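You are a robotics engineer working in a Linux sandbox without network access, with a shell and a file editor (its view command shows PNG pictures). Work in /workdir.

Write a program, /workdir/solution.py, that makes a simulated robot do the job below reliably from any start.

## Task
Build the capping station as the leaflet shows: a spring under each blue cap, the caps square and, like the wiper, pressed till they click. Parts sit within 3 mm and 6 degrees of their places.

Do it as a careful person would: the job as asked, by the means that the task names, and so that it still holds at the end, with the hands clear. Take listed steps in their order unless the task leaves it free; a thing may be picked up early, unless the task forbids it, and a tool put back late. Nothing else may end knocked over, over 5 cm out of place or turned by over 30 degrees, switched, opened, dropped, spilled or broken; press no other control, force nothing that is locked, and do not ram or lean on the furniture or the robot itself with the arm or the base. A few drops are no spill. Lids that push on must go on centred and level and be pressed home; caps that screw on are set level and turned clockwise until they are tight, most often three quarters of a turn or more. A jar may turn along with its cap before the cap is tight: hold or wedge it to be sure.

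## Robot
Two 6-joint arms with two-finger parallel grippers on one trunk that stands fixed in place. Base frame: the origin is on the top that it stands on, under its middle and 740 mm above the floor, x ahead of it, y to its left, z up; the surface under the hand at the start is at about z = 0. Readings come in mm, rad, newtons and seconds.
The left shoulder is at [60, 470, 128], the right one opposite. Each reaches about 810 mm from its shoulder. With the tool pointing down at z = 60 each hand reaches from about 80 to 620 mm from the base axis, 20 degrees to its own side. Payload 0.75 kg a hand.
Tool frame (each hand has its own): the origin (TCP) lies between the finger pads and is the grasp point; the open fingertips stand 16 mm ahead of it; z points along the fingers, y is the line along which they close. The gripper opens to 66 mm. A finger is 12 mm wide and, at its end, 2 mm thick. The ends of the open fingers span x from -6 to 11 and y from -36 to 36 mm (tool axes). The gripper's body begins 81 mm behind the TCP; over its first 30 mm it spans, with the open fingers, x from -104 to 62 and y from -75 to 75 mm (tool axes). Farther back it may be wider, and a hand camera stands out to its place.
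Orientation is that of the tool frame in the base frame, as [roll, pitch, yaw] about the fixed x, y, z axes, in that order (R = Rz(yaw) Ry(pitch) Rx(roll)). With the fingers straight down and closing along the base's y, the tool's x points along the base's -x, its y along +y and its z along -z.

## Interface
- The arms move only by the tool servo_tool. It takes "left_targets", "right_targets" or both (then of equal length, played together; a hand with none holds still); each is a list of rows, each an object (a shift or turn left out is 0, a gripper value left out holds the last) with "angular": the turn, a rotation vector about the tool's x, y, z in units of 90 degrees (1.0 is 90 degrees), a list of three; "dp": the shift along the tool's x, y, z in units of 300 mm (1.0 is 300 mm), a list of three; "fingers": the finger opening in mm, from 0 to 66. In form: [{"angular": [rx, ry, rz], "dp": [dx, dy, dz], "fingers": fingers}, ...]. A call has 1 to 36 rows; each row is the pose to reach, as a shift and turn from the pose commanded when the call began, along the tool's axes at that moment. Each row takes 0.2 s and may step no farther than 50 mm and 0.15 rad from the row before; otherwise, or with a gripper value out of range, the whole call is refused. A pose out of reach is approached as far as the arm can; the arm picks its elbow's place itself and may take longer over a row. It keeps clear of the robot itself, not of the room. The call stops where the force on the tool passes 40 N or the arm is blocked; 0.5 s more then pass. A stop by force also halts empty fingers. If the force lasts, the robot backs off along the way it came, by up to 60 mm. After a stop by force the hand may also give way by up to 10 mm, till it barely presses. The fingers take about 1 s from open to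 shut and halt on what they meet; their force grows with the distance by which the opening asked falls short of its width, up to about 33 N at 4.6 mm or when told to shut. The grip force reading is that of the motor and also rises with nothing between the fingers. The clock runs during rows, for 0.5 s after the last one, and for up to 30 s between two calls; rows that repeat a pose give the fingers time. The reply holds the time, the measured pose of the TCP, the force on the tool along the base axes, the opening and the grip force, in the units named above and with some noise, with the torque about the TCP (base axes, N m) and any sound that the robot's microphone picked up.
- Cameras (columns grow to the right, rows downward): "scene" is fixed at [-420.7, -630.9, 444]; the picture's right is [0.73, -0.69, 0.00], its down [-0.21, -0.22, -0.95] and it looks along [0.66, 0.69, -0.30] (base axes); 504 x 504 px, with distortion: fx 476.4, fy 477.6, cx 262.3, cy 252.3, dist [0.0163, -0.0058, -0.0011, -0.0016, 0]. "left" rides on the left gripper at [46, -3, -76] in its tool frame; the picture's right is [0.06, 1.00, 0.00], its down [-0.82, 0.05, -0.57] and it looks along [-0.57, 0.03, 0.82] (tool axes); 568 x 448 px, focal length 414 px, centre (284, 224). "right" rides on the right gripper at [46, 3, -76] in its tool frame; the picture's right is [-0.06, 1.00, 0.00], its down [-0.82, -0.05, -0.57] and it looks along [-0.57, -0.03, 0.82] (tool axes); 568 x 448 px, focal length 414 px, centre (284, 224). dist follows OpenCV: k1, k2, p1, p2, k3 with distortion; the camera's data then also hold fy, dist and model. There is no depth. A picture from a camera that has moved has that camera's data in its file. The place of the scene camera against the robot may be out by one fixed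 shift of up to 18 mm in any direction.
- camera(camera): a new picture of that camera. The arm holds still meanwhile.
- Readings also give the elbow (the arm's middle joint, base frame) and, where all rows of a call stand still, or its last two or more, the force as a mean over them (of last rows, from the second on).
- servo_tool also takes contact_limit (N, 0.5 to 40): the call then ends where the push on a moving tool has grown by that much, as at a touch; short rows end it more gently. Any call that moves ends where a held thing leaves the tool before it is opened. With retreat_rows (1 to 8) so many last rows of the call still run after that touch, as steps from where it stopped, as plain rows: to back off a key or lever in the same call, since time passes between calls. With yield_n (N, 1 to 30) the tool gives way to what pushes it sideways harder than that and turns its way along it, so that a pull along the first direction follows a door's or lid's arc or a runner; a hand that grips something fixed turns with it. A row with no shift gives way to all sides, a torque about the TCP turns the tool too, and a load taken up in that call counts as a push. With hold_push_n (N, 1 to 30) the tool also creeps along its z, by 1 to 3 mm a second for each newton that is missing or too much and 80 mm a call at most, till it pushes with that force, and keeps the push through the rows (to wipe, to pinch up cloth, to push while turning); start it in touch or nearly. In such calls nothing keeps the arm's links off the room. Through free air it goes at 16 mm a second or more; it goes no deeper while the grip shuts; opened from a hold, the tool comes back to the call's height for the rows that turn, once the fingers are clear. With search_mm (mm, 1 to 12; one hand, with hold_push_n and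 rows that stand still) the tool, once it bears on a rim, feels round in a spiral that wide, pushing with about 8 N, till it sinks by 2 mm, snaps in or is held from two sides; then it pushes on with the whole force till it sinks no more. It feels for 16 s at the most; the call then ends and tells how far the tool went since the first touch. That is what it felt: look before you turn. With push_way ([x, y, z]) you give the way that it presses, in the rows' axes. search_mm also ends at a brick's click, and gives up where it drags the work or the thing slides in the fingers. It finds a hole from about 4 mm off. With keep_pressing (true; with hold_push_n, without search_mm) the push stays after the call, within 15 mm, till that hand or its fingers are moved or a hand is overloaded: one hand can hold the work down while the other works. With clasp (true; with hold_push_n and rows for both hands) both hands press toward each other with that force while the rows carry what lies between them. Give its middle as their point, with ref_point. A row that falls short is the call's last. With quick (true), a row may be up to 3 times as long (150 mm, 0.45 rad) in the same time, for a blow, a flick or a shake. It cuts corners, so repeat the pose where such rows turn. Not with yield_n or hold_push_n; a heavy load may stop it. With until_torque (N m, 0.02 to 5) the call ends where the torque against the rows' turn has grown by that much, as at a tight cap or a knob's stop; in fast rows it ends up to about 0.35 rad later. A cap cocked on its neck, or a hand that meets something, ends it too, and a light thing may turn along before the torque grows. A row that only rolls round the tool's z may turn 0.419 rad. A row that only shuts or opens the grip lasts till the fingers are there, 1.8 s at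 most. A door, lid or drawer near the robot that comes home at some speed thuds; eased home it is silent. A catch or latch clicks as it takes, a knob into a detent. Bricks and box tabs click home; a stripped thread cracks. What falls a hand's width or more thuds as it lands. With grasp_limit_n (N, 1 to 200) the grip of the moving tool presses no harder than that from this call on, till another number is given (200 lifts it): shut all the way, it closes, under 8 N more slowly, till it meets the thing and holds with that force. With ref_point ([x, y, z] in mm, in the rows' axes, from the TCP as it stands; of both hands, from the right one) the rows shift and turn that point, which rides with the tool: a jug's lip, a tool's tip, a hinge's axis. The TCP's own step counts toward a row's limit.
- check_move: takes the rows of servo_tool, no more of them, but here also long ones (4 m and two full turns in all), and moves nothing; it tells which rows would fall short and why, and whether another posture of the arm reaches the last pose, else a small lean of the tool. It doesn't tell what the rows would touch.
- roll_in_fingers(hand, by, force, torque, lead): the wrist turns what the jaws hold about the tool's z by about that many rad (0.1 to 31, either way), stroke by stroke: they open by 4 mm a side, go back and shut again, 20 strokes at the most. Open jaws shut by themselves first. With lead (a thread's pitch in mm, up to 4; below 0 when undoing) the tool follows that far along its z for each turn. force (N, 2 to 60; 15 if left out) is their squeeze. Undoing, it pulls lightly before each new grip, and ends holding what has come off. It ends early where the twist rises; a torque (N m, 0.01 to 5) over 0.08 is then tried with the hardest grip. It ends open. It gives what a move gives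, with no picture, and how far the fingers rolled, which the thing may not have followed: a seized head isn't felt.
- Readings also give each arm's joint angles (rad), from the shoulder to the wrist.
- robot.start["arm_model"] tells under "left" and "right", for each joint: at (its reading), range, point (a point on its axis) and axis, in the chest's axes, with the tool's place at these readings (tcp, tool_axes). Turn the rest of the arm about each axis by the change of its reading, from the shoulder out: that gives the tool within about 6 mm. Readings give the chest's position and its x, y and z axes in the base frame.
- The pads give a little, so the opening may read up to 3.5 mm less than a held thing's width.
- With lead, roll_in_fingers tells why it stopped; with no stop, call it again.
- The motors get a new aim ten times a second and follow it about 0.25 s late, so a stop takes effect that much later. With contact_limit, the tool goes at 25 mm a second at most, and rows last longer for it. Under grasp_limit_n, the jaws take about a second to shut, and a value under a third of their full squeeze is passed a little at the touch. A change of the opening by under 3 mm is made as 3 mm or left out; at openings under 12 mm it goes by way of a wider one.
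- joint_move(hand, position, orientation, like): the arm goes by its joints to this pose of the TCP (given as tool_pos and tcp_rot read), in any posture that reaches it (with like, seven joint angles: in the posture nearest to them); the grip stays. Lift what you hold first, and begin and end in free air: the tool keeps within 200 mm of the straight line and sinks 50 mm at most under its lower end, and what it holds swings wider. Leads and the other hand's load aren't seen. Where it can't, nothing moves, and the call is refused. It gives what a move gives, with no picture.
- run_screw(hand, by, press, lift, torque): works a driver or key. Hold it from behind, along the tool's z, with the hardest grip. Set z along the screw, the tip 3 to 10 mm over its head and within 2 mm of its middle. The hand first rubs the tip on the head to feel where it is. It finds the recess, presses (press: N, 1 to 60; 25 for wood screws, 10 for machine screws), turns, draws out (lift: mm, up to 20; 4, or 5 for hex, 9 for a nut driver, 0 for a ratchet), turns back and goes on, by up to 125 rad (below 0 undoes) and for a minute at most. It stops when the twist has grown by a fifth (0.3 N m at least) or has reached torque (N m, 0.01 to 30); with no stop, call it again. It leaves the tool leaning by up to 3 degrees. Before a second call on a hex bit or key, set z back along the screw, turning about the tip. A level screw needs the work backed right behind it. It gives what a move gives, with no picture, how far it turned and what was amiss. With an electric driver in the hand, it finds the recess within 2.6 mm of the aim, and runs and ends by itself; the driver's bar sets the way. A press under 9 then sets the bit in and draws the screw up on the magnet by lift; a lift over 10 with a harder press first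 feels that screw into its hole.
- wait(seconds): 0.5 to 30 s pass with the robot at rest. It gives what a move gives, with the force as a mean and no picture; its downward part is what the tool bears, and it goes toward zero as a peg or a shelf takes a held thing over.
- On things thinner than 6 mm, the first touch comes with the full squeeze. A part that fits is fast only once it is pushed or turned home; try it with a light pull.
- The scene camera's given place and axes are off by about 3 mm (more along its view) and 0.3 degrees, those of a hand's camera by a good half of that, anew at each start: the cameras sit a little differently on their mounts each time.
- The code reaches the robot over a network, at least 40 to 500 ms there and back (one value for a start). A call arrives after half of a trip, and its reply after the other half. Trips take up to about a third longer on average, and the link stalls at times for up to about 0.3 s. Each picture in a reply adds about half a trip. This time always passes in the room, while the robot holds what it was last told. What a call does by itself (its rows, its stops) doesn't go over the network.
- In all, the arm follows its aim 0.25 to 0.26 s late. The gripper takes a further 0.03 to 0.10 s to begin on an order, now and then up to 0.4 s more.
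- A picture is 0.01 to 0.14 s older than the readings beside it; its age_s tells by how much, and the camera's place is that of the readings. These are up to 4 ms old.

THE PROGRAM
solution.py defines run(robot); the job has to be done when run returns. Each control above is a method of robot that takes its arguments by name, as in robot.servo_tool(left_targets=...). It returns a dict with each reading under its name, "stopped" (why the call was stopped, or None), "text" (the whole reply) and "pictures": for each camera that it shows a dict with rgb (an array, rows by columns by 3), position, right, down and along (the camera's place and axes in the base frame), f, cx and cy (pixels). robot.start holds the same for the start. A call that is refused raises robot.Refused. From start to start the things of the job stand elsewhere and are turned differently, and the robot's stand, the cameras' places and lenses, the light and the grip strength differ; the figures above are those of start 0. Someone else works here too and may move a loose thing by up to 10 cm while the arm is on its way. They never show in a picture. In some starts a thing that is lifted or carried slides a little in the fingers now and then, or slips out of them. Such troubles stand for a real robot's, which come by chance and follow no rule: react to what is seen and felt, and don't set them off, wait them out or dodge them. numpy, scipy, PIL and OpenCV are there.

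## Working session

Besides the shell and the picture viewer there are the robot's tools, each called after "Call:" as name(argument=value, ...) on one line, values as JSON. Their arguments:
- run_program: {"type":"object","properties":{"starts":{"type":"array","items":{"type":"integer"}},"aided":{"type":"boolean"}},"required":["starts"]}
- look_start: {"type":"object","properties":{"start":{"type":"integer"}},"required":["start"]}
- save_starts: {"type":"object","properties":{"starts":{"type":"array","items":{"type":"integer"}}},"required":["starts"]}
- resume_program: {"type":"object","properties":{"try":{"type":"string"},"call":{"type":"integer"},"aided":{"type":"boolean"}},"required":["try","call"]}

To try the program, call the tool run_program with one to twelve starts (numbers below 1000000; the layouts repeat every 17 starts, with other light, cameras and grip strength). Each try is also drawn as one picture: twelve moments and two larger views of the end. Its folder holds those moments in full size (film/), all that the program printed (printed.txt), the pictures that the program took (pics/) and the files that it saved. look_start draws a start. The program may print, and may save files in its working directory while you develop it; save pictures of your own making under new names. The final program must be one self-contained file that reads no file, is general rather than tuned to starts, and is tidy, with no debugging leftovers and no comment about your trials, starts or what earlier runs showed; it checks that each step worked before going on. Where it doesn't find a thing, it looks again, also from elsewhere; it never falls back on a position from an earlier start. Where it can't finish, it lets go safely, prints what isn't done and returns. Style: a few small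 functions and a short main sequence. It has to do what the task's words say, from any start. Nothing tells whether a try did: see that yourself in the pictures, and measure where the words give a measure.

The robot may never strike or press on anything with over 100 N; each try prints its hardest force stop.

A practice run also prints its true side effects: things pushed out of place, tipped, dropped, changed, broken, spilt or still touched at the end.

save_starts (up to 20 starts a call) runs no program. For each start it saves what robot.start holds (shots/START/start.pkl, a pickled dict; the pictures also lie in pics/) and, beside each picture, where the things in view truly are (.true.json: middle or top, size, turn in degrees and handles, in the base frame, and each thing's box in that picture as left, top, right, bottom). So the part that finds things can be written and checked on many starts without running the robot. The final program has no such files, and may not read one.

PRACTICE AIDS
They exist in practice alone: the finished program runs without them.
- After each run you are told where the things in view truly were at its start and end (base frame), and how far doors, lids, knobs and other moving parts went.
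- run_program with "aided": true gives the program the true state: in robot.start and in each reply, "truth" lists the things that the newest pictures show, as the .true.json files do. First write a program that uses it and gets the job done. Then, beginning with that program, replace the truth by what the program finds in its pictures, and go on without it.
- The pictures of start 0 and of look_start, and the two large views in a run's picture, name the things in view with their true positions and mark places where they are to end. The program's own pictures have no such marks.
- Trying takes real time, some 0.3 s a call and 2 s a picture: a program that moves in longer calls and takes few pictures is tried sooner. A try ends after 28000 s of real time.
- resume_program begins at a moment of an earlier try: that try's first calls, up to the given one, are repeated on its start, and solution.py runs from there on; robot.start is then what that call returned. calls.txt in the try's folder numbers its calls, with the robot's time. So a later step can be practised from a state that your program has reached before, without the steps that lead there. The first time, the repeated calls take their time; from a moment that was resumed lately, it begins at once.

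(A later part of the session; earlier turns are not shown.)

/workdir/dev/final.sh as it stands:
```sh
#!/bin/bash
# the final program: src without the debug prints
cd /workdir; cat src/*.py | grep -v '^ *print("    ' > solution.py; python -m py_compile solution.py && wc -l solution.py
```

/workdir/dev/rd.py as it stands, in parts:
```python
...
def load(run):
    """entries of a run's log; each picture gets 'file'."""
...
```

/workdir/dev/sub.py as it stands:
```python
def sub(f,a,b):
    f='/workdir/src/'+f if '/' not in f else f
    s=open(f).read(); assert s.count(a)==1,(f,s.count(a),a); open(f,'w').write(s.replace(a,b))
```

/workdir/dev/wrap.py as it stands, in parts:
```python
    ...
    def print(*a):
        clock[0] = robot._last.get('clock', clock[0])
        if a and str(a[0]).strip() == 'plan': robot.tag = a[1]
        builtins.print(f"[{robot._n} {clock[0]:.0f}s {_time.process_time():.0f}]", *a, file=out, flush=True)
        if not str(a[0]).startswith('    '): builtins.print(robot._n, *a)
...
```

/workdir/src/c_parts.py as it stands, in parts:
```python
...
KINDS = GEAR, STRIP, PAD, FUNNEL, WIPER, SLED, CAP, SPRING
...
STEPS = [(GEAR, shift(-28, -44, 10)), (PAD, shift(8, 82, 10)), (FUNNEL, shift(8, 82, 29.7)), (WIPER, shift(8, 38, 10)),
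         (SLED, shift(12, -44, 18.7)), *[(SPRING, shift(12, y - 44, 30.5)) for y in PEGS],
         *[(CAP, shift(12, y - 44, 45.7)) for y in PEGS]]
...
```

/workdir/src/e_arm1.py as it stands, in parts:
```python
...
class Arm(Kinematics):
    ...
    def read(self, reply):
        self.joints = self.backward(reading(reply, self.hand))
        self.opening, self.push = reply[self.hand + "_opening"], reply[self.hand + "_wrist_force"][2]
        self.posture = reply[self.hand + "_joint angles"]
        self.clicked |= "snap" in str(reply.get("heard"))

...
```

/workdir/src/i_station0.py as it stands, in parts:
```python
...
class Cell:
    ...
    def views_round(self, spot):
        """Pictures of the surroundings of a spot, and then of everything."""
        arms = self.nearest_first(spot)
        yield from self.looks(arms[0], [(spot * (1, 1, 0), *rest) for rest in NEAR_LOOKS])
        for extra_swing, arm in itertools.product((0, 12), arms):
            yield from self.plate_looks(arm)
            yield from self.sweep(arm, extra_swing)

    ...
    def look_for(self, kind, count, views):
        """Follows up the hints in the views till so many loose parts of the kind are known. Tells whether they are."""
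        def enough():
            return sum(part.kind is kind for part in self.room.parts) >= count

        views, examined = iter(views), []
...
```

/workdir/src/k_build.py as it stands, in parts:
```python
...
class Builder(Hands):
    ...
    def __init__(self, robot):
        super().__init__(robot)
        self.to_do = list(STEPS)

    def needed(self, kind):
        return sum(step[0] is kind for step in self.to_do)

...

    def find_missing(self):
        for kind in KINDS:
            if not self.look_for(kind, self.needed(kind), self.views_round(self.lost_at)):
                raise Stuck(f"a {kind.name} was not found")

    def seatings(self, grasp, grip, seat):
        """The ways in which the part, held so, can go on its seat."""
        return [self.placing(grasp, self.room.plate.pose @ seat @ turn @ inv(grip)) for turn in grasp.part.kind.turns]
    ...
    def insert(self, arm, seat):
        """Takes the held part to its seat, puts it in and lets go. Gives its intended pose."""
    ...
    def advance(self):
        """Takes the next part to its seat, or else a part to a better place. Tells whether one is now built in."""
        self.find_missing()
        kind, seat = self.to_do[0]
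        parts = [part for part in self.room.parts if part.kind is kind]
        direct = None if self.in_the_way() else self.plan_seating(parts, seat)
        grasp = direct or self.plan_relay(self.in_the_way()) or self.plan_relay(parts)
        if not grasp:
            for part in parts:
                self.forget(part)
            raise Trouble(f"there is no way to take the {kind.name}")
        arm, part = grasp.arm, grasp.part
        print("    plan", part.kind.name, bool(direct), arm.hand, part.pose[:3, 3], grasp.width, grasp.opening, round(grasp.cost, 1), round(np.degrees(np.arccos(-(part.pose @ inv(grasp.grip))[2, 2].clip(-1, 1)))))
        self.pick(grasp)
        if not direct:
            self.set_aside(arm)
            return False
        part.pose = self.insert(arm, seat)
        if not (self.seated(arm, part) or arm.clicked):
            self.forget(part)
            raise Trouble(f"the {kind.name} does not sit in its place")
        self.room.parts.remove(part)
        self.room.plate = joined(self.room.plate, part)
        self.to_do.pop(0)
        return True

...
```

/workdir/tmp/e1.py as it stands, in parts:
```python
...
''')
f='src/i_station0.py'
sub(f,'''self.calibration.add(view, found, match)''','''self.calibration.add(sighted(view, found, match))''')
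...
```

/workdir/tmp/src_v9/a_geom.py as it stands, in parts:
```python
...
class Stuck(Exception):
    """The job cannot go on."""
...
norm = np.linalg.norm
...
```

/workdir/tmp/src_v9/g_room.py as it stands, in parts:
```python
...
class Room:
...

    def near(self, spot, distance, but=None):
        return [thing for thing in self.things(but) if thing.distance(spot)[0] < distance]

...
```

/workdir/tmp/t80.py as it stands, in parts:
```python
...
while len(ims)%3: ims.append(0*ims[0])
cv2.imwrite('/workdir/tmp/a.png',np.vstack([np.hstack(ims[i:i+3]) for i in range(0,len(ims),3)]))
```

```bash
cd /workdir
python - <<'E'
import sys; sys.path.insert(0,'dev')
from sub import sub
sub('src/i_station0.py', '''        def enough():
            return sum(part.kind is kind for part in self.room.parts) >= count
''', '''        def enough():
            return len(self.room.loose(kind)) >= count
''')
sub('src/g_room.py', '''    def near(self, spot, distance, but=None):''', '''    def loose(self, kind):
        return [part for part in self.parts if part.kind is kind]

    def near(self, spot, distance, but=None):''')
sub('src/k_build.py', '''        self.to_do = list(STEPS)
''', '''        self.to_do, self.lacking = list(STEPS), collections.Counter()
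''')
sub('src/k_build.py', '''    def find_missing(self):
        for kind in KINDS:
            if not self.look_for(kind, self.needed(kind), self.views_round(self.lost_at)):
                raise Stuck(f"a {kind.name} was not found")
''', '''    def find_missing(self):
        """Looks for the parts whose places are unknown. One that is not found is looked for again at its turn."""
        for kind in KINDS:
            wanted = max(self.needed(kind) - self.lacking[kind], kind is self.to_do[0][0])
            if not self.look_for(kind, wanted, self.views_round(self.lost_at)):
                self.lacking[kind] = self.needed(kind) - len(self.room.loose(kind))
''')
sub('src/k_build.py', '''        parts = [part for part in self.room.parts if part.kind is kind]
        direct''', '''        parts = self.room.loose(kind)
        if not parts:
            raise Stuck(f"a {kind.name} was not found")
        direct''')
E
dev/final.sh; grep -n "" runs/031_start514/calls.txt | sed -n 1,3p; python - <<'E'
import re
for r in ('514','510'):
    L=open(f'/workdir/runs/031_start{r}/calls.txt').read().splitlines()
    print(r,len(L)); print('\n'.join(l[:110] for l in L[200:204]))
E
```

```text
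1601 solution.py
1:1 0.9 s joint_move
2:2 6.1 s servo_tool
3:3 7.0 s joint_move
514 577
201 572.2 s servo_tool
202 574.2 s servo_tool
203 574.3 s camera
204 576.7 s servo_tool
510 506
201 616.8 s camera
202 631.8 s servo_tool
203 634.0 s servo_tool
204 640.7 s servo_tool
```

```bash
cd /workdir; cat > tmp/t81.py <<'E'
import sys, cv2, numpy as np, glob, os
run=sys.argv[1]; a,b=int(sys.argv[2]),int(sys.argv[3]); sc=float(sys.argv[4]) if len(sys.argv)>4 else .5; ims=[]
for f in sorted(glob.glob(f'/workdir/runs/{run}/pics/*_[lr]*.png')):
    n=int(os.path.basename(f).split('_')[0])
    if a<=n<=b:
        im=cv2.resize(np.ascontiguousarray(cv2.imread(f)[::-1,::-1]),None,fx=sc,fy=sc,interpolation=cv2.INTER_AREA); cv2.putText(im,os.path.basename(f)[:5],(3,14),0,.5,(0,255,255),1,cv2.LINE_AA); ims.append(im)
c=int(1704/ims[0].shape[1])
while len(ims)%c: ims.append(0*ims[0])
cv2.imwrite('/workdir/tmp/a.png',np.vstack([np.hstack(ims[i:i+c]) for i in range(0,len(ims),c)])); print(len(ims))
E
python tmp/t81.py 031_start514 270 365 0.5
```

```text
24
```

View /workdir/tmp/a.png

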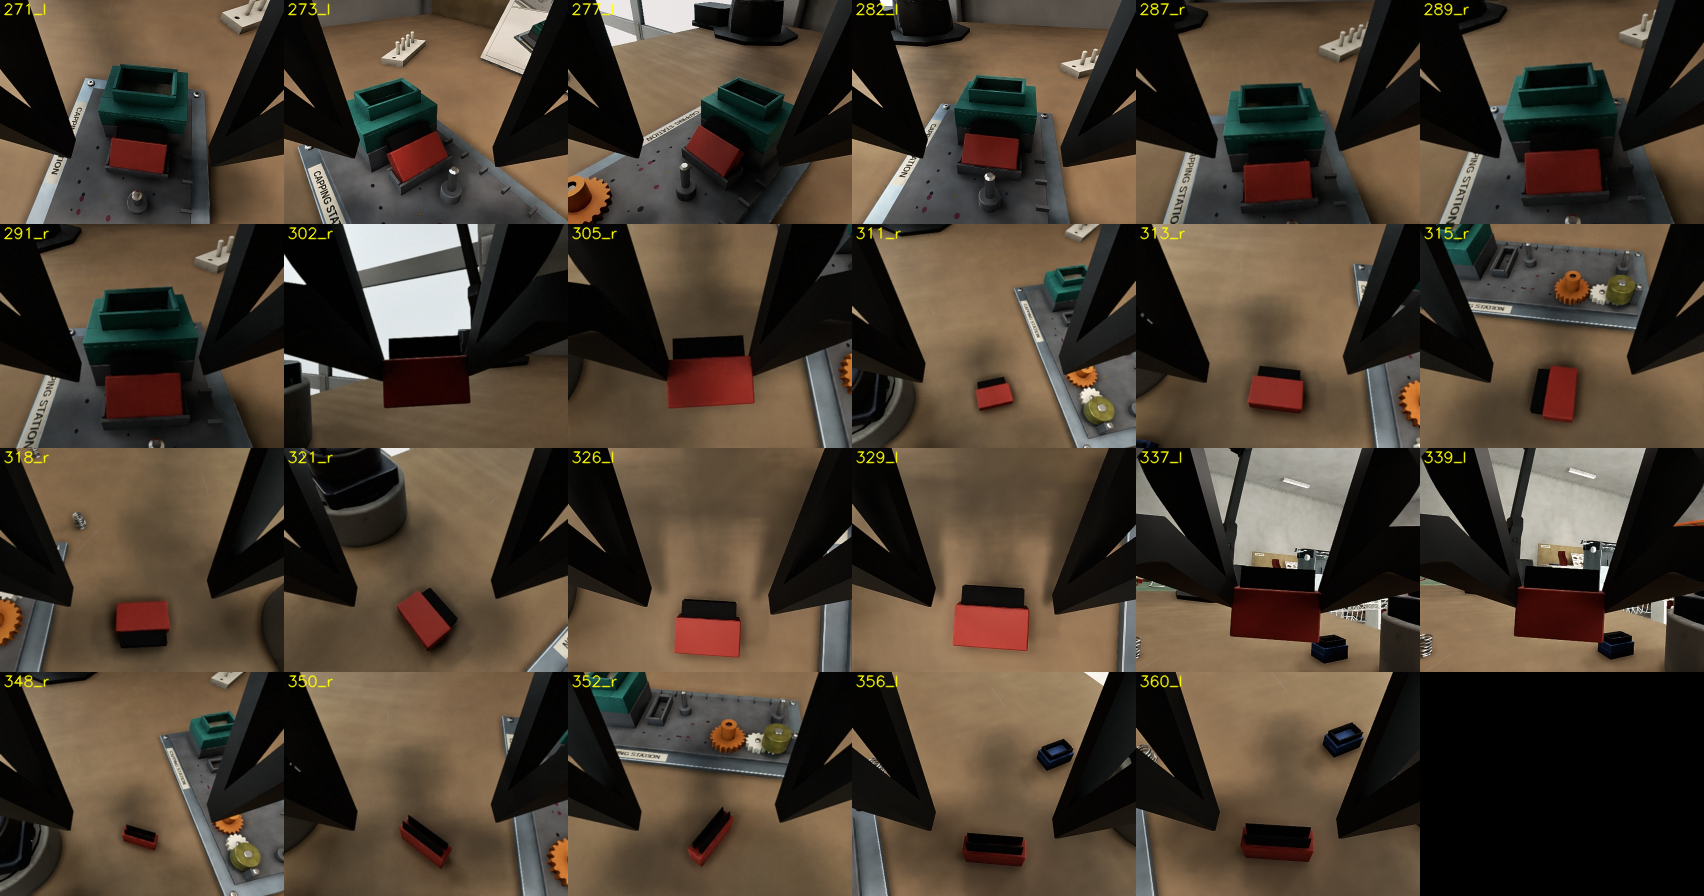

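```bash
cd /workdir; dev/final.sh; awk 'length>120{print FILENAME": "FNR": "length}' solution.py; cp solution.py final_v2.py; diff final_v1.py final_v2.py
```

```text
1601 solution.py
831a832,834
>     def loose(self, kind):
>         return [part for part in self.parts if part.kind is kind]
> 
1143c1146
<             return sum(part.kind is kind for part in self.room.parts) >= count
---
>             return len(self.room.loose(kind)) >= count
1437c1440
<         self.to_do = list(STEPS)
---
>         self.to_do, self.lacking = list(STEPS), collections.Counter()
1448a1452
>         """Looks for the parts whose places are unknown. One that is not found is looked for again at its turn."""
1450,1451c1454,1456
<             if not self.look_for(kind, self.needed(kind), self.views_round(self.lost_at)):
<                 raise Stuck(f"a {kind.name} was not found")
---
>             wanted = max(self.needed(kind) - self.lacking[kind], kind is self.to_do[0][0])
>             if not self.look_for(kind, wanted, self.views_round(self.lost_at)):
>                 self.lacking[kind] = self.needed(kind) - len(self.room.loose(kind))
1545c1550,1552
<         parts = [part for part in self.room.parts if part.kind is kind]
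---
>         parts = self.room.loose(kind)
>         if not parts:
>             raise Stuck(f"a {kind.name} was not found")
```

Call:
run_program(starts=[516,520,521,522,523,524,525,526,527,528,529], aided=false)

```text
start 516: the program ran to its end; ended at 1424 s after 536 calls; force stops 0; side effects: none; picture: runs/033_start516/film.png
truly, at the start (base frame, mm): lift gear middle [415.0, -86.0, 11.0], turned 157.0 degrees; waste ink pad middle [413.0, 62.0, 17.0], turned 133.0 degrees; spittoon funnel middle [93.0, 62.0, 15.0], turned -34.0 degrees; cap sled middle [377.0, 270.0, 17.0], turned 70.0 degrees; cap spring middle [487.0, -206.0, 8.0], turned 29.0 degrees; cap spring middle [199.0, 7.0, 6.0], turned 95.0 degrees; cap spring middle [217.0, -137.0, 14.0], turned 33.0 degrees; cap spring middle [395.0, -170.0, 8.0], turned 11.0 degrees; nozzle wiper middle [286.0, 185.0, 16.0], turned -40.0 degrees; nozzle cap middle [225.0, -261.0, 9.0], turned -62.0 degrees; nozzle cap middle [279.0, -306.0, 9.0], turned 101.0 degrees; nozzle cap middle [140.0, -325.0, 9.0], turned 132.0 degrees; peg strip middle [375.0, -305.0, 8.0], turned -90.0 degrees; station leaflet middle [624.0, 22.0, 133.0], turned -91.0 degrees
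truly, at the end (base frame, mm): lift gear middle [249.0, -69.0, 21.0], turned 176.0 degrees; spittoon funnel middle [284.0, 57.0, 45.0], turned -90.0 degrees; cap sled middle [289.0, -69.0, 36.0], turned 90.0 degrees; cap spring middle [289.0, -82.0, 39.0], turned 111.0 degrees; cap spring middle [288.0, -105.0, 39.0], turned -145.0 degrees; cap spring middle [289.0, -34.0, 39.0], turned 136.0 degrees; cap spring middle [288.0, -57.0, 39.0], turned -40.0 degrees; nozzle wiper middle [285.0, 13.0, 26.0], turned -90.0 degrees; nozzle cap middle [289.0, -57.0, 55.0], turned -90.0 degrees; nozzle cap middle [289.0, -33.0, 55.0], turned 90.0 degrees; nozzle cap middle [289.0, -81.0, 55.0], turned -90.0 degrees; nozzle cap middle [289.0, -105.0, 55.0], turned 90.0 degrees; peg strip middle [375.0, -305.0, 8.0], turned -90.0 degrees
All parts are in their places.

start 520: the program ran to its end; ended at 1423 s after 539 calls; force stops 0; side effects: none; picture: runs/033_start520/film.png
truly, at the start (base frame, mm): waste ink pad middle [333.0, 299.0, 17.0], turned -82.0 degrees; spittoon funnel middle [107.0, 293.0, 15.0], turned 109.0 degrees; cap sled middle [423.0, 401.0, 17.0], turned 143.0 degrees; cap spring middle [387.0, 43.0, 8.0], turned 64.0 degrees; cap spring middle [273.0, -229.0, 8.0], turned 65.0 degrees; cap spring middle [401.0, -265.0, 6.0], turned -141.0 degrees; nozzle wiper middle [443.0, 34.0, 16.0], turned -172.0 degrees; nozzle cap middle [317.0, -381.0, 9.0], turned -83.0 degrees; nozzle cap middle [231.0, -101.0, 9.0], turned -29.0 degrees; nozzle cap middle [402.0, 131.0, 9.0], turned 75.0 degrees; nozzle cap middle [218.0, -297.0, 9.0], turned -85.0 degrees; peg strip middle [394.0, -209.0, 8.0], turned -55.0 degrees;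 station leaflet middle [603.0, 99.0, 133.0], turned -86.0 degrees
truly, at the end (base frame, mm): lift gear middle [249.0, 31.0, 21.0], turned -145.0 degrees; spittoon funnel middle [285.0, 157.0, 45.0], turned 90.0 degrees; cap sled middle [289.0, 31.0, 36.0], turned 90.0 degrees; cap spring middle [288.0, 18.0, 39.0], turned 112.0 degrees; cap spring middle [289.0, -5.0, 39.0], turned -7.0 degrees; cap spring middle [288.0, 43.0, 39.0], turned -172.0 degrees; nozzle wiper middle [285.0, 113.0, 26.0], turned -90.0 degrees; nozzle cap middle [289.0, 19.0, 55.0], turned -90.0 degrees; nozzle cap middle [289.0, -5.0, 55.0], turned -90.0 degrees; nozzle cap middle [289.0, 67.0, 55.0], turned 91.0 degrees; nozzle cap middle [289.0, 43.0, 55.0], turned -90.0 degrees; peg strip middle [394.0, -209.0, 8.0], turned -55.0 degrees
Trying again: there is no way to take the spring
All parts are in their places.

start 521: the program ran to its end; ended at 1337 s after 543 calls; force stops 0; side effects: none; picture: runs/033_start521/film.png
truly, at the start (base frame, mm): lift gear middle [192.0, -230.0, 11.0], turned -20.0 degrees; waste ink pad middle [212.0, 214.0, 17.0], turned 172.0 degrees; spittoon funnel middle [408.0, 426.0, 15.0], turned 13.0 degrees; cap sled middle [389.0, 262.0, 17.0], turned -85.0 degrees; cap spring middle [382.0, 42.0, 8.0], turned -17.0 degrees; cap spring middle [320.0, -163.0, 8.0], turned 40.0 degrees; cap spring middle [427.0, -404.0, 8.0], turned -175.0 degrees; cap spring middle [286.0, -41.0, 18.0], turned -131.0 degrees; nozzle cap middle [203.0, -400.0, 9.0], turned -125.0 degrees; nozzle cap middle [288.0, -234.0, 9.0], turned -20.0 degrees; nozzle cap middle [271.0, -354.0, 9.0], turned -173.0 degrees; nozzle cap middle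 [246.0, -199.0, 9.0], turned -176.0 degrees; peg strip middle [375.0, -255.0, 8.0], turned -90.0 degrees
truly, at the end (base frame, mm): lift gear middle [249.0, -19.0, 21.0], turned -14.0 degrees; spittoon funnel middle [284.0, 108.0, 45.0], turned 90.0 degrees; cap sled middle [289.0, -19.0, 36.0], turned -90.0 degrees; cap spring middle [289.0, -55.0, 39.0], turned 116.0 degrees; cap spring middle [289.0, -7.0, 39.0], turned 42.0 degrees; cap spring middle [288.0, -31.0, 39.0], turned -133.0 degrees; cap spring middle [289.0, 16.0, 39.0], turned -122.0 degrees; nozzle wiper middle [285.0, 63.0, 26.0], turned -90.0 degrees; nozzle cap middle [289.0, -55.0, 55.0], turned 89.0 degrees; nozzle cap middle [289.0, -31.0, 55.0], turned -90.0 degrees; nozzle cap middle [289.0, 17.0, 55.0], turned -89.0 degrees; nozzle cap middle [289.0, -7.0, 55.0], turned -89.0 degrees; peg strip middle [375.0, -255.0, 8.0], turned -90.0 degrees
All parts are in their places.

start 522: the program ran to its end; ended at 1203 s after 451 calls; force stops 0; side effects: none; picture: runs/033_start522/film.png
truly, at the start (base frame, mm): lift gear middle [302.0, -234.0, 11.0], turned -107.0 degrees; waste ink pad middle [128.0, 286.0, 17.0], turned -131.0 degrees; spittoon funnel middle [81.0, 178.0, 15.0], turned 120.0 degrees; cap sled middle [435.0, 149.0, 17.0], turned 88.0 degrees; cap spring middle [245.0, -158.0, 8.0], turned 114.0 degrees; cap spring middle [278.0, -75.0, 8.0], turned -167.0 degrees; cap spring middle [368.0, -396.0, 8.0], turned 32.0 degrees; cap spring middle [421.0, -33.0, 8.0], turned 158.0 degrees; nozzle wiper middle [458.0, 273.0, 16.0], turned -75.0 degrees; nozzle cap middle [448.0, -96.0, 9.0], turned 49.0 degrees; nozzle cap middle [250.0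, -116.0, 9.0], turned -26.0 degrees; nozzle cap middle [377.0, 114.0, 9.0], turned 161.0 degrees; nozzle cap middle [366.0, -86.0, 9.0], turned 80.0 degrees; peg strip middle [375.0, -205.0, 8.0], turned -90.0 degrees; station leaflet middle [601.0, 70.0, 133.0], turned -91.0 degrees
truly, at the end (base frame, mm): lift gear middle [249.0, 31.0, 21.0], turned -94.0 degrees; waste ink pad middle [285.0, 157.0, 27.0], turned -90.0 degrees; spittoon funnel middle [286.0, 156.0, 45.0], turned -90.0 degrees; cap sled middle [289.0, 31.0, 36.0], turned 90.0 degrees; cap spring middle [289.0, 43.0, 39.0], turned 127.0 degrees; cap spring middle [289.0, 18.0, 39.0], turned -162.0 degrees; cap spring middle [289.0, 67.0, 39.0], turned 23.0 degrees; cap spring middle [289.0, -5.0, 39.0], turned -174.0 degrees; nozzle wiper middle [285.0, 113.0, 26.0], turned -90.0 degrees; nozzle cap middle [289.0, 43.0, 55.0], turned -90.0 degrees; nozzle cap middle [289.0, -5.0, 55.0], turned 90.0 degrees; nozzle cap middle [289.0, 67.0, 55.0], turned 90.0 degrees; nozzle cap middle [289.0, 19.0, 55.0], turned -90.0 degrees; peg strip middle [375.0, -205.0, 8.0], turned -90.0 degrees
All parts are in their places.

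start 523: the program ran to its end; ended at 1563 s after 561 calls; force stops 0; side effects: none; picture: runs/033_start523/film.png
truly, at the start (base frame, mm): lift gear middle [201.0, -163.0, 11.0], turned 31.0 degrees; waste ink pad middle [188.0, 374.0, 17.0], turned -15.0 degrees; spittoon funnel middle [418.0, 185.0, 15.0], turned -51.0 degrees; cap sled middle [287.0, 280.0, 17.0], turned 179.0 degrees; cap spring middle [435.0, -276.0, 8.0], turned -108.0 degrees; cap spring middle [353.0, -411.0, 8.0], turned 31.0 degrees; cap spring middle [408.0, 108.0, 8.0], turned 142.0 degrees; nozzle wiper middle [432.0, 24.0, 16.0], turned -30.0 degrees; nozzle cap middle [32.0, -190.0, 9.0], turned 100.0 degrees; nozzle cap middle [443.0, -77.0, 9.0], turned 73.0 degrees; nozzle cap middle [294.0, -385.0, 9.0], turned -139.0 degrees; nozzle cap middle [445.0, -165.0, 9.0], turned -122.0 degrees; peg strip middle [375.0, -255.0, 8.0], turned -90.0 degrees; station leaflet middle [607.0, -20.0, 133.0], turned -95.0 degrees
truly, at the end (base frame, mm): lift gear middle [249.0, -19.0, 21.0], turned 36.0 degrees; spittoon funnel middle [285.0, 107.0, 45.0], turned -90.0 degrees; cap sled middle [289.0, -19.0, 36.0], turned 90.0 degrees; cap spring middle [289.0, 17.0, 39.0], turned 126.0 degrees; nozzle wiper middle [285.0, 63.0, 26.0], turned 90.0 degrees; nozzle cap middle [289.0, 17.0, 55.0], turned 90.0 degrees; nozzle cap middle [289.0, -55.0, 55.0], turned 90.0 degrees; nozzle cap middle [289.0, -31.0, 55.0], turned -90.0 degrees; nozzle cap middle [289.0, -7.0, 55.0], turned -90.0 degrees; peg strip middle [375.0, -255.0, 8.0], turned -90.0 degrees
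Trying again: the pad cannot be put down as it is held
All parts are in their places.

start 524: the program ran to its end; ended at 1475 s after 561 calls; force stops 0; side effects: none; picture: runs/033_start524/film.png
truly, at the start (base frame, mm): lift gear middle [126.0, -290.0, 11.0], turned 131.0 degrees; waste ink pad middle [390.0, 117.0, 17.0], turned 2.0 degrees; spittoon funnel middle [262.0, 226.0, 15.0], turned 167.0 degrees; cap sled middle [392.0, 322.0, 17.0], turned 161.0 degrees; cap spring middle [434.0, -223.0, 6.0], turned 101.0 degrees; cap spring middle [306.0, -56.0, 18.0], turned -145.0 degrees; cap spring middle [357.0, -300.0, 8.0], turned 14.0 degrees; nozzle wiper middle [184.0, 280.0, 16.0], turned -158.0 degrees; nozzle cap middle [248.0, -153.0, 9.0], turned 44.0 degrees; nozzle cap middle [414.0, -415.0, 9.0], turned 128.0 degrees; nozzle cap middle [207.0, -216.0, 9.0], turned -59.0 degrees; nozzle cap middle [303.0, -168.0, 9.0], turned -59.0 degrees; peg strip middle [453.0, -189.0, 8.0], turned -71.0 degrees; station leaflet middle [624.0, 29.0, 133.0], turned -90.0 degrees
truly, at the end (base frame, mm): lift gear middle [249.0, -19.0, 21.0], turned 128.0 degrees; waste ink pad middle [285.0, 106.0, 27.0], turned 90.0 degrees; spittoon funnel middle [284.0, 106.0, 45.0], turned -90.0 degrees; cap sled middle [289.0, -19.0, 36.0], turned 90.0 degrees; cap spring middle [289.0, -56.0, 39.0], turned 80.0 degrees; cap spring middle [289.0, 16.0, 39.0], turned -53.0 degrees; nozzle wiper middle [285.0, 63.0, 26.0], turned 90.0 degrees; nozzle cap middle [289.0, 17.0, 55.0], turned 90.0 degrees; nozzle cap middle [289.0, -31.0, 55.0], turned -90.0 degrees; nozzle cap middle [289.0, -7.0, 55.0], turned -90.0 degrees; nozzle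 cap middle [289.0, -55.0, 55.0], turned -90.0 degrees; peg strip middle [453.0, -189.0, 8.0], turned -71.0 degrees
Trying again: the spring is not between the fingers
All parts are in their places.

start 525: the program ran to its end; ended at 1207 s after 483 calls; force stops 0; side effects: none; picture: runs/033_start525/film.png
truly, at the start (base frame, mm): lift gear middle [380.0, -112.0, 11.0], turned -148.0 degrees; waste ink pad middle [442.0, 122.0, 17.0], turned 23.0 degrees; spittoon funnel middle [86.0, 293.0, 15.0], turned 111.0 degrees; cap sled middle [219.0, 235.0, 17.0], turned -72.0 degrees; cap spring middle [195.0, -119.0, 8.0], turned 120.0 degrees; cap spring middle [438.0, -20.0, 8.0], turned -139.0 degrees; cap spring middle [189.0, -384.0, 8.0], turned 33.0 degrees; cap spring middle [475.0, -131.0, 8.0], turned 139.0 degrees; nozzle wiper middle [485.0, 331.0, 16.0], turned 17.0 degrees; nozzle cap middle [88.0, -268.0, 9.0], turned 71.0 degrees; nozzle cap middle [176.0, -306.0, 9.0], turned -42.0 degrees; nozzle cap middle [82.0, -179.0, 9.0], turned -154.0 degrees; nozzle cap middle [436.0, -354.0, 9.0], turned 63.0 degrees; peg strip middle [375.0, -255.0, 8.0], turned -90.0 degrees
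truly, at the end (base frame, mm): lift gear middle [249.0, -19.0, 21.0], turned -143.0 degrees; spittoon funnel middle [286.0, 106.0, 45.0], turned -90.0 degrees; cap sled middle [289.0, -20.0, 36.0], turned -90.0 degrees; nozzle wiper middle [285.0, 63.0, 26.0], turned -90.0 degrees; nozzle cap middle [289.0, 16.0, 55.0], turned 90.0 degrees; nozzle cap middle [289.0, -56.0, 55.0], turned -90.0 degrees; nozzle cap middle [289.0, -32.0, 55.0], turned -90.0 degrees; nozzle cap middle [289.0, -8.0, 55.0], turned 90.0 degrees; peg strip middle [375.0, -255.0, 8.0], turned -90.0 degrees
All parts are in their places.

start 526: the program ran to its end; ended at 1352 s after 484 calls; force stops 0; side effects: none; picture: runs/033_start526/film.png
truly, at the start (base frame, mm): lift gear middle [242.0, -193.0, 11.0], turned -92.0 degrees; waste ink pad middle [433.0, 419.0, 17.0], turned 140.0 degrees; spittoon funnel middle [160.0, 300.0, 15.0], turned -45.0 degrees; cap sled middle [347.0, 307.0, 17.0], turned 89.0 degrees; cap spring middle [277.0, -44.0, 14.0], turned 108.0 degrees; cap spring middle [420.0, -188.0, 8.0], turned -99.0 degrees; cap spring middle [371.0, -35.0, 8.0], turned 173.0 degrees; nozzle cap middle [428.0, -233.0, 9.0], turned -30.0 degrees; nozzle cap middle [455.0, -19.0, 9.0], turned 164.0 degrees; nozzle cap middle [398.0, 49.0, 9.0], turned -54.0 degrees; nozzle cap middle [509.0, -343.0, 9.0], turned 4.0 degrees; station leaflet middle [597.0, 54.0, 133.0], turned -91.0 degrees; peg strip middle [375.0, -205.0, 8.0], turned -90.0 degrees
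truly, at the end (base frame, mm): lift gear middle [249.0, 31.0, 21.0], turned -79.0 degrees; spittoon funnel middle [284.0, 158.0, 45.0], turned 90.0 degrees; cap sled middle [289.0, 31.0, 36.0], turned 90.0 degrees; cap spring middle [288.0, 19.0, 39.0], turned 5.0 degrees; cap spring middle [289.0, -5.0, 39.0], turned -82.0 degrees; cap spring middle [288.0, 43.0, 39.0], turned -47.0 degrees; nozzle wiper middle [285.0, 113.0, 26.0], turned -90.0 degrees; nozzle cap middle [289.0, 19.0, 55.0], turned -90.0 degrees; nozzle cap middle [289.0, -5.0, 55.0], turned -90.0 degrees; nozzle cap middle [289.0, 67.0, 55.0], turned -90.0 degrees; nozzle cap middle [289.0, 43.0, 55.0], turned -90.0 degrees; peg strip middle [375.0, -205.0, 8.0], turned -90.0 degrees
All parts are in their places.

start 527: the program ran to its end; ended at 1045 s after 446 calls; force stops 0; side effects: none; picture: runs/033_start527/film.png
truly, at the start (base frame, mm): lift gear middle [144.0, -7.0, 11.0], turned -115.0 degrees; waste ink pad middle [435.0, 43.0, 17.0], turned -146.0 degrees; spittoon funnel middle [127.0, 322.0, 15.0], turned 64.0 degrees; cap sled middle [84.0, 102.0, 17.0], turned -99.0 degrees; cap spring middle [255.0, -128.0, 8.0], turned -20.0 degrees; cap spring middle [423.0, -57.0, 8.0], turned 28.0 degrees; cap spring middle [365.0, -93.0, 8.0], turned 170.0 degrees; nozzle wiper middle [342.0, 280.0, 16.0], turned 140.0 degrees; nozzle cap middle [288.0, -259.0, 9.0], turned 89.0 degrees; nozzle cap middle [427.0, -114.0, 9.0], turned 60.0 degrees; nozzle cap middle [507.0, -270.0, 9.0], turned 34.0 degrees; nozzle cap middle [222.0, -195.0, 9.0], turned -78.0 degrees; station leaflet middle [619.0, 59.0, 133.0], turned -87.0 degrees; peg strip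 middle [375.0, -255.0, 8.0], turned -90.0 degrees
truly, at the end (base frame, mm): lift gear middle [249.0, -19.0, 21.0], turned -103.0 degrees; spittoon funnel middle [284.0, 108.0, 45.0], turned 90.0 degrees; cap sled middle [289.0, -19.0, 36.0], turned -90.0 degrees; cap spring middle [289.0, 16.0, 39.0], turned 82.0 degrees; cap spring middle [290.0, -31.0, 39.0], turned -4.0 degrees; cap spring middle [289.0, -8.0, 39.0], turned -169.0 degrees; nozzle wiper middle [285.0, 63.0, 26.0], turned 90.0 degrees; nozzle cap middle [289.0, -55.0, 55.0], turned 90.0 degrees; nozzle cap middle [289.0, -7.0, 55.0], turned 90.0 degrees; nozzle cap middle [289.0, 17.0, 55.0], turned 90.0 degrees; nozzle cap middle [289.0, -31.0, 55.0], turned -90.0 degrees; peg strip middle [375.0, -255.0, 8.0], turned -90.0 degrees
All parts are in their places.

start 528: the program ran to its end; ended at 1226 s after 492 calls; force stops 0; side effects: none; picture: runs/033_start528/film.png
truly, at the start (base frame, mm): lift gear middle [414.0, -32.0, 11.0], turned 115.0 degrees; waste ink pad middle [105.0, 26.0, 17.0], turned 138.0 degrees; spittoon funnel middle [398.0, 265.0, 15.0], turned 72.0 degrees; cap sled middle [211.0, 279.0, 17.0], turned -176.0 degrees; cap spring middle [341.0, 54.0, 14.0], turned -75.0 degrees; cap spring middle [286.0, -245.0, 8.0], turned -51.0 degrees; cap spring middle [96.0, -183.0, 8.0], turned 66.0 degrees; cap spring middle [164.0, -101.0, 8.0], turned -95.0 degrees; nozzle wiper middle [436.0, 411.0, 16.0], turned 81.0 degrees; nozzle cap middle [236.0, -278.0, 9.0], turned 61.0 degrees; nozzle cap middle [459.0, 142.0, 9.0], turned -58.0 degrees; nozzle cap middle [320.0, -164.0, 9.0], turned -41.0 degrees; peg strip middle [375.0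, -255.0, 8.0], turned -90.0 degrees; station leaflet middle [614.0, -77.0, 133.0], turned -91.0 degrees
truly, at the end (base frame, mm): lift gear middle [249.0, -19.0, 21.0], turned 139.0 degrees; spittoon funnel middle [285.0, 106.0, 45.0], turned 90.0 degrees; cap sled middle [289.0, -20.0, 36.0], turned 90.0 degrees; cap spring middle [289.0, -7.0, 39.0], turned -97.0 degrees; cap spring middle [289.0, -31.0, 39.0], turned 126.0 degrees; cap spring middle [289.0, -56.0, 39.0], turned -165.0 degrees; nozzle wiper middle [285.0, 63.0, 26.0], turned -90.0 degrees; nozzle cap middle [289.0, -8.0, 55.0], turned 91.0 degrees; nozzle cap middle [289.0, -32.0, 55.0], turned 90.0 degrees; nozzle cap middle [289.0, 16.0, 55.0], turned -90.0 degrees; nozzle cap middle [289.0, -56.0, 55.0], turned -90.0 degrees; peg strip middle [375.0, -255.0, 8.0], turned -90.0 degrees
All parts are in their places.

start 529: the program ran to its end; ended at 1284 s after 516 calls; force stops 0; side effects: none; picture: runs/033_start529/film.png
truly, at the start (base frame, mm): lift gear middle [433.0, -60.0, 11.0], turned 149.0 degrees; spittoon funnel middle [240.0, 224.0, 15.0], turned 106.0 degrees; cap sled middle [359.0, 242.0, 17.0], turned 68.0 degrees; cap spring middle [308.0, 32.0, 18.0], turned -138.0 degrees; cap spring middle [93.0, -62.0, 8.0], turned 109.0 degrees; cap spring middle [475.0, -304.0, 8.0], turned 129.0 degrees; nozzle wiper middle [235.0, 436.0, 16.0], turned -95.0 degrees; nozzle cap middle [290.0, -382.0, 9.0], turned 157.0 degrees; nozzle cap middle [378.0, -130.0, 9.0], turned 125.0 degrees; nozzle cap middle [425.0, -190.0, 9.0], turned -154.0 degrees; nozzle cap middle [524.0, -202.0, 9.0], turned 165.0 degrees; peg strip middle [375.0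, -255.0, 8.0], turned -90.0 degrees; station leaflet middle [626.0, 57.0, 133.0], turned -88.0 degrees
truly, at the end (base frame, mm): lift gear middle [249.0, -19.0, 21.0], turned 179.0 degrees; spittoon funnel middle [284.0, 108.0, 45.0], turned 90.0 degrees; cap sled middle [289.0, -19.0, 36.0], turned 90.0 degrees; cap spring middle [289.0, 16.0, 39.0], turned 98.0 degrees; nozzle wiper middle [285.0, 63.0, 26.0], turned -89.0 degrees; nozzle cap middle [289.0, -7.0, 55.0], turned -90.0 degrees; nozzle cap middle [289.0, -31.0, 55.0], turned 90.0 degrees; nozzle cap middle [289.0, 17.0, 55.0], turned -90.0 degrees; nozzle cap middle [289.0, -55.0, 55.0], turned 90.0 degrees; peg strip middle [375.0, -255.0, 8.0], turned -90.0 degrees
All parts are in their places.
```

```bash
cd /workdir
cat > tmp/t82.py <<'E'
# for each run: the check pictures (open hand above the plate) after the pad, after the last spring and after the last cap
import sys, cv2, numpy as np, glob, os, json
rows=[]
def teal(im):
    b,g,r=[im[...,k].astype(float)+6 for k in range(3)]; return (np.log(r/g)<-0.45)&(np.log(b/g)<0.1)&(g>30)
def blue(im):
    b,g,r=[im[...,k].astype(float)+6 for k in range(3)]; return (np.log(b/g)>0.33)&(np.log(r/g)<-0.15)&(b>40)
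for run in sys.argv[1:]:
    fs=sorted(glob.glob(f'/workdir/runs/{run}/pics/*_[lr]*.png')); P=[]
    for f in fs:
        c=json.load(open(f[:-3]+'json')); P.append((f,np.array(c['position']),np.array(c['along'])))
    f,p,a=P[-1]; target=p+a*(50-p[2])/a[2]
    def opened(im): return im[120:135,170:400].mean(2).min()>0 and True
    near=[(f,p) for f,p,a in P if np.linalg.norm((p+a*(40-p[2])/min(a[2],-.1)-target)[:2])<150 and p[2]<215]
    ims=[(f,cv2.imread(f)) for f,p in near]
    # last picture before any blue is on the station or in the hand
    k=len(ims)-1
    late=[i for i,(f,im) in enumerate(ims) if i>len(ims)//2 and blue(im).sum()<400 and teal(im).sum()>300]
    picks=[ims[late[-1]] if late else ims[-1], ims[-1]]
    for f,im in picks:
        im=cv2.resize(np.ascontiguousarray(im[::-1,::-1,]),None,fx=.6,fy=.6,interpolation=cv2.INTER_AREA); cv2.putText(im,run[-3:]+' '+os.path.basename(f)[:5],(3,14),0,.5,(0,255,255),1,cv2.LINE_AA); rows.append(im)
c=4
while len(rows)%c: rows.append(0*rows[0])
cv2.imwrite('/workdir/tmp/a.png',np.vstack([np.hstack(rows[i:i+c]) for i in range(0,len(rows),c)]))
E
python tmp/t82.py $(ls -d runs/033_* | cut -c6-) && echo ok
```

```text
ok
```

View /workdir/tmp/a.png

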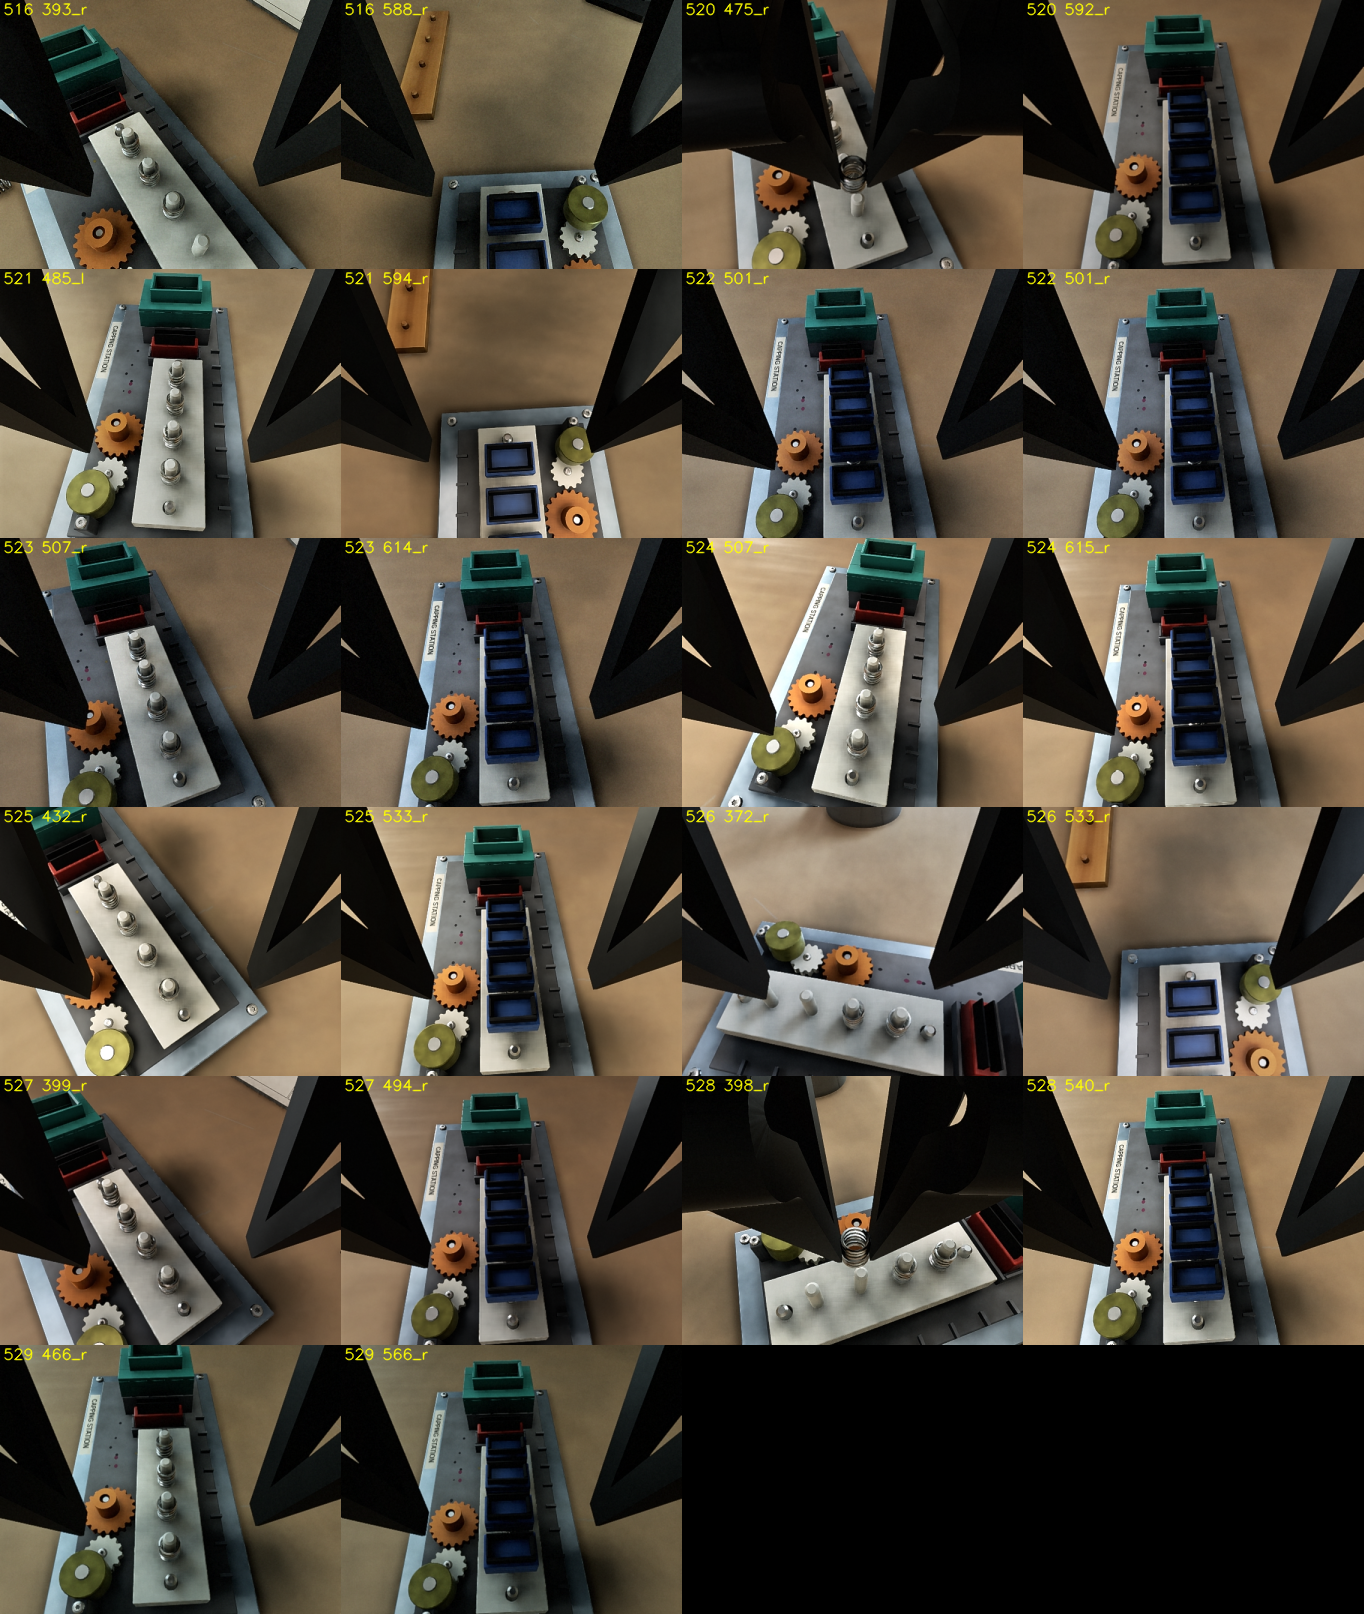

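```bash
cd /workdir; python tmp/t81.py 033_start523 195 262 0.5; cp tmp/a.png tmp/b.png; python tmp/t81.py 031_start510 180 240 0.5; python - <<'E'
import cv2, numpy as np
cv2.imwrite('/workdir/tmp/a.png', np.vstack([cv2.imread('/workdir/tmp/b.png'),cv2.imread('/workdir/tmp/a.png')]))
E
```

```text
12
12
```

View /workdir/tmp/a.png

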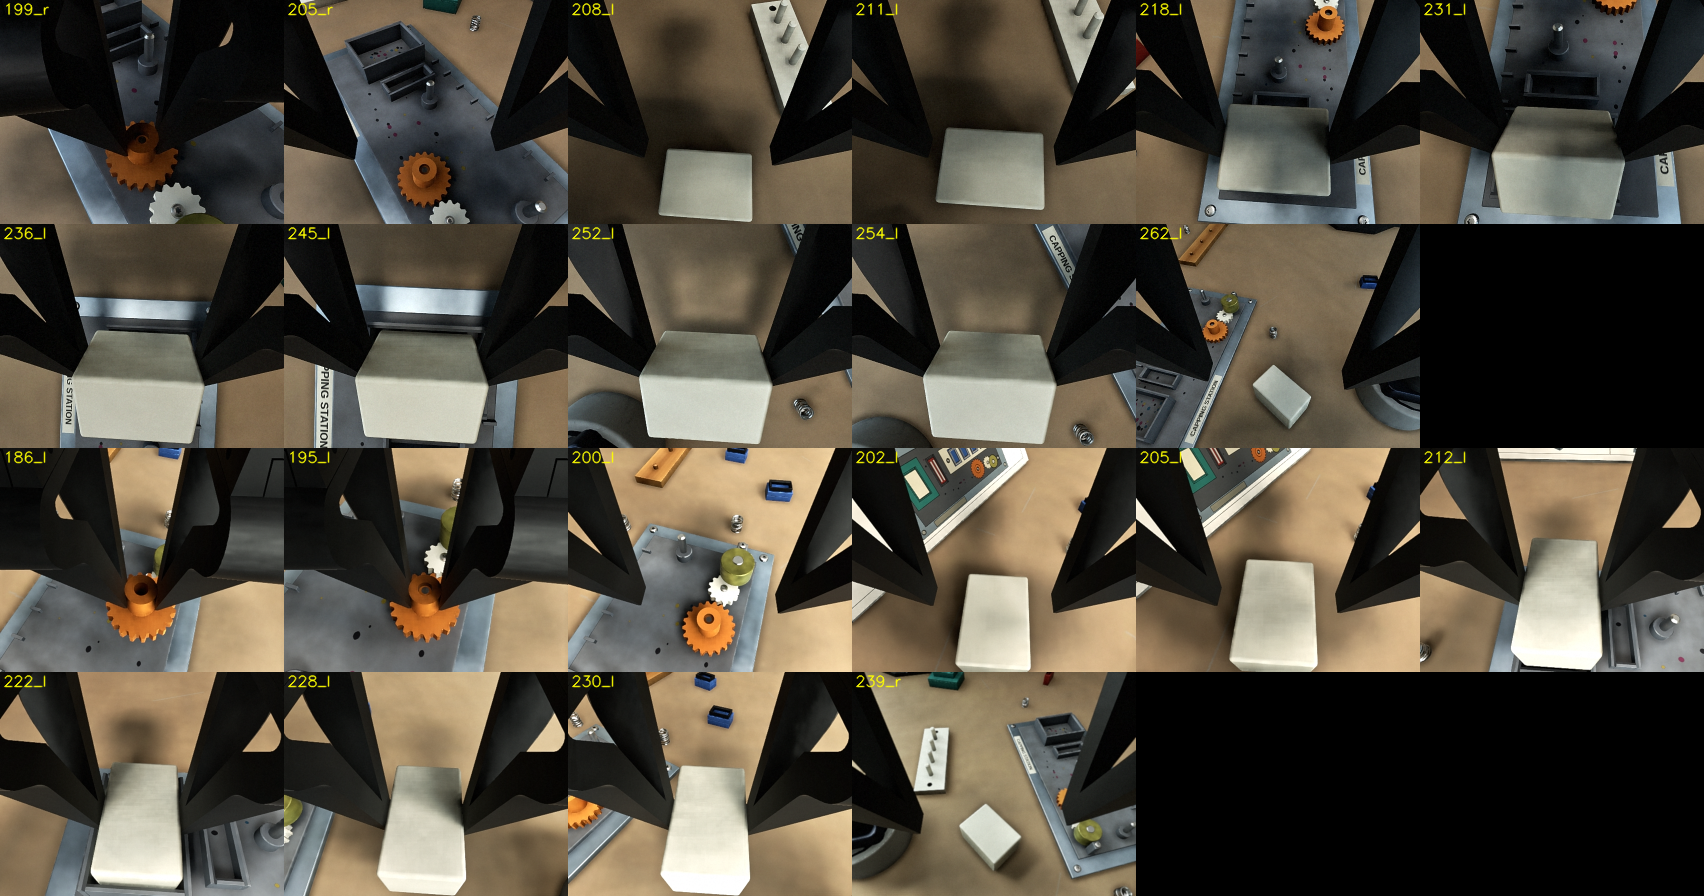

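```bash
cd /workdir; python tmp/t81.py 033_start524 385 490 0.4; cp tmp/a.png tmp/b.png; python tmp/t81.py 033_start520 405 470 0.4; python - <<'E'
import cv2, numpy as np
cv2.imwrite('/workdir/tmp/a.png', np.vstack([cv2.imread('/workdir/tmp/b.png'),cv2.imread('/workdir/tmp/a.png')]))
E
```

```text
21
21
```

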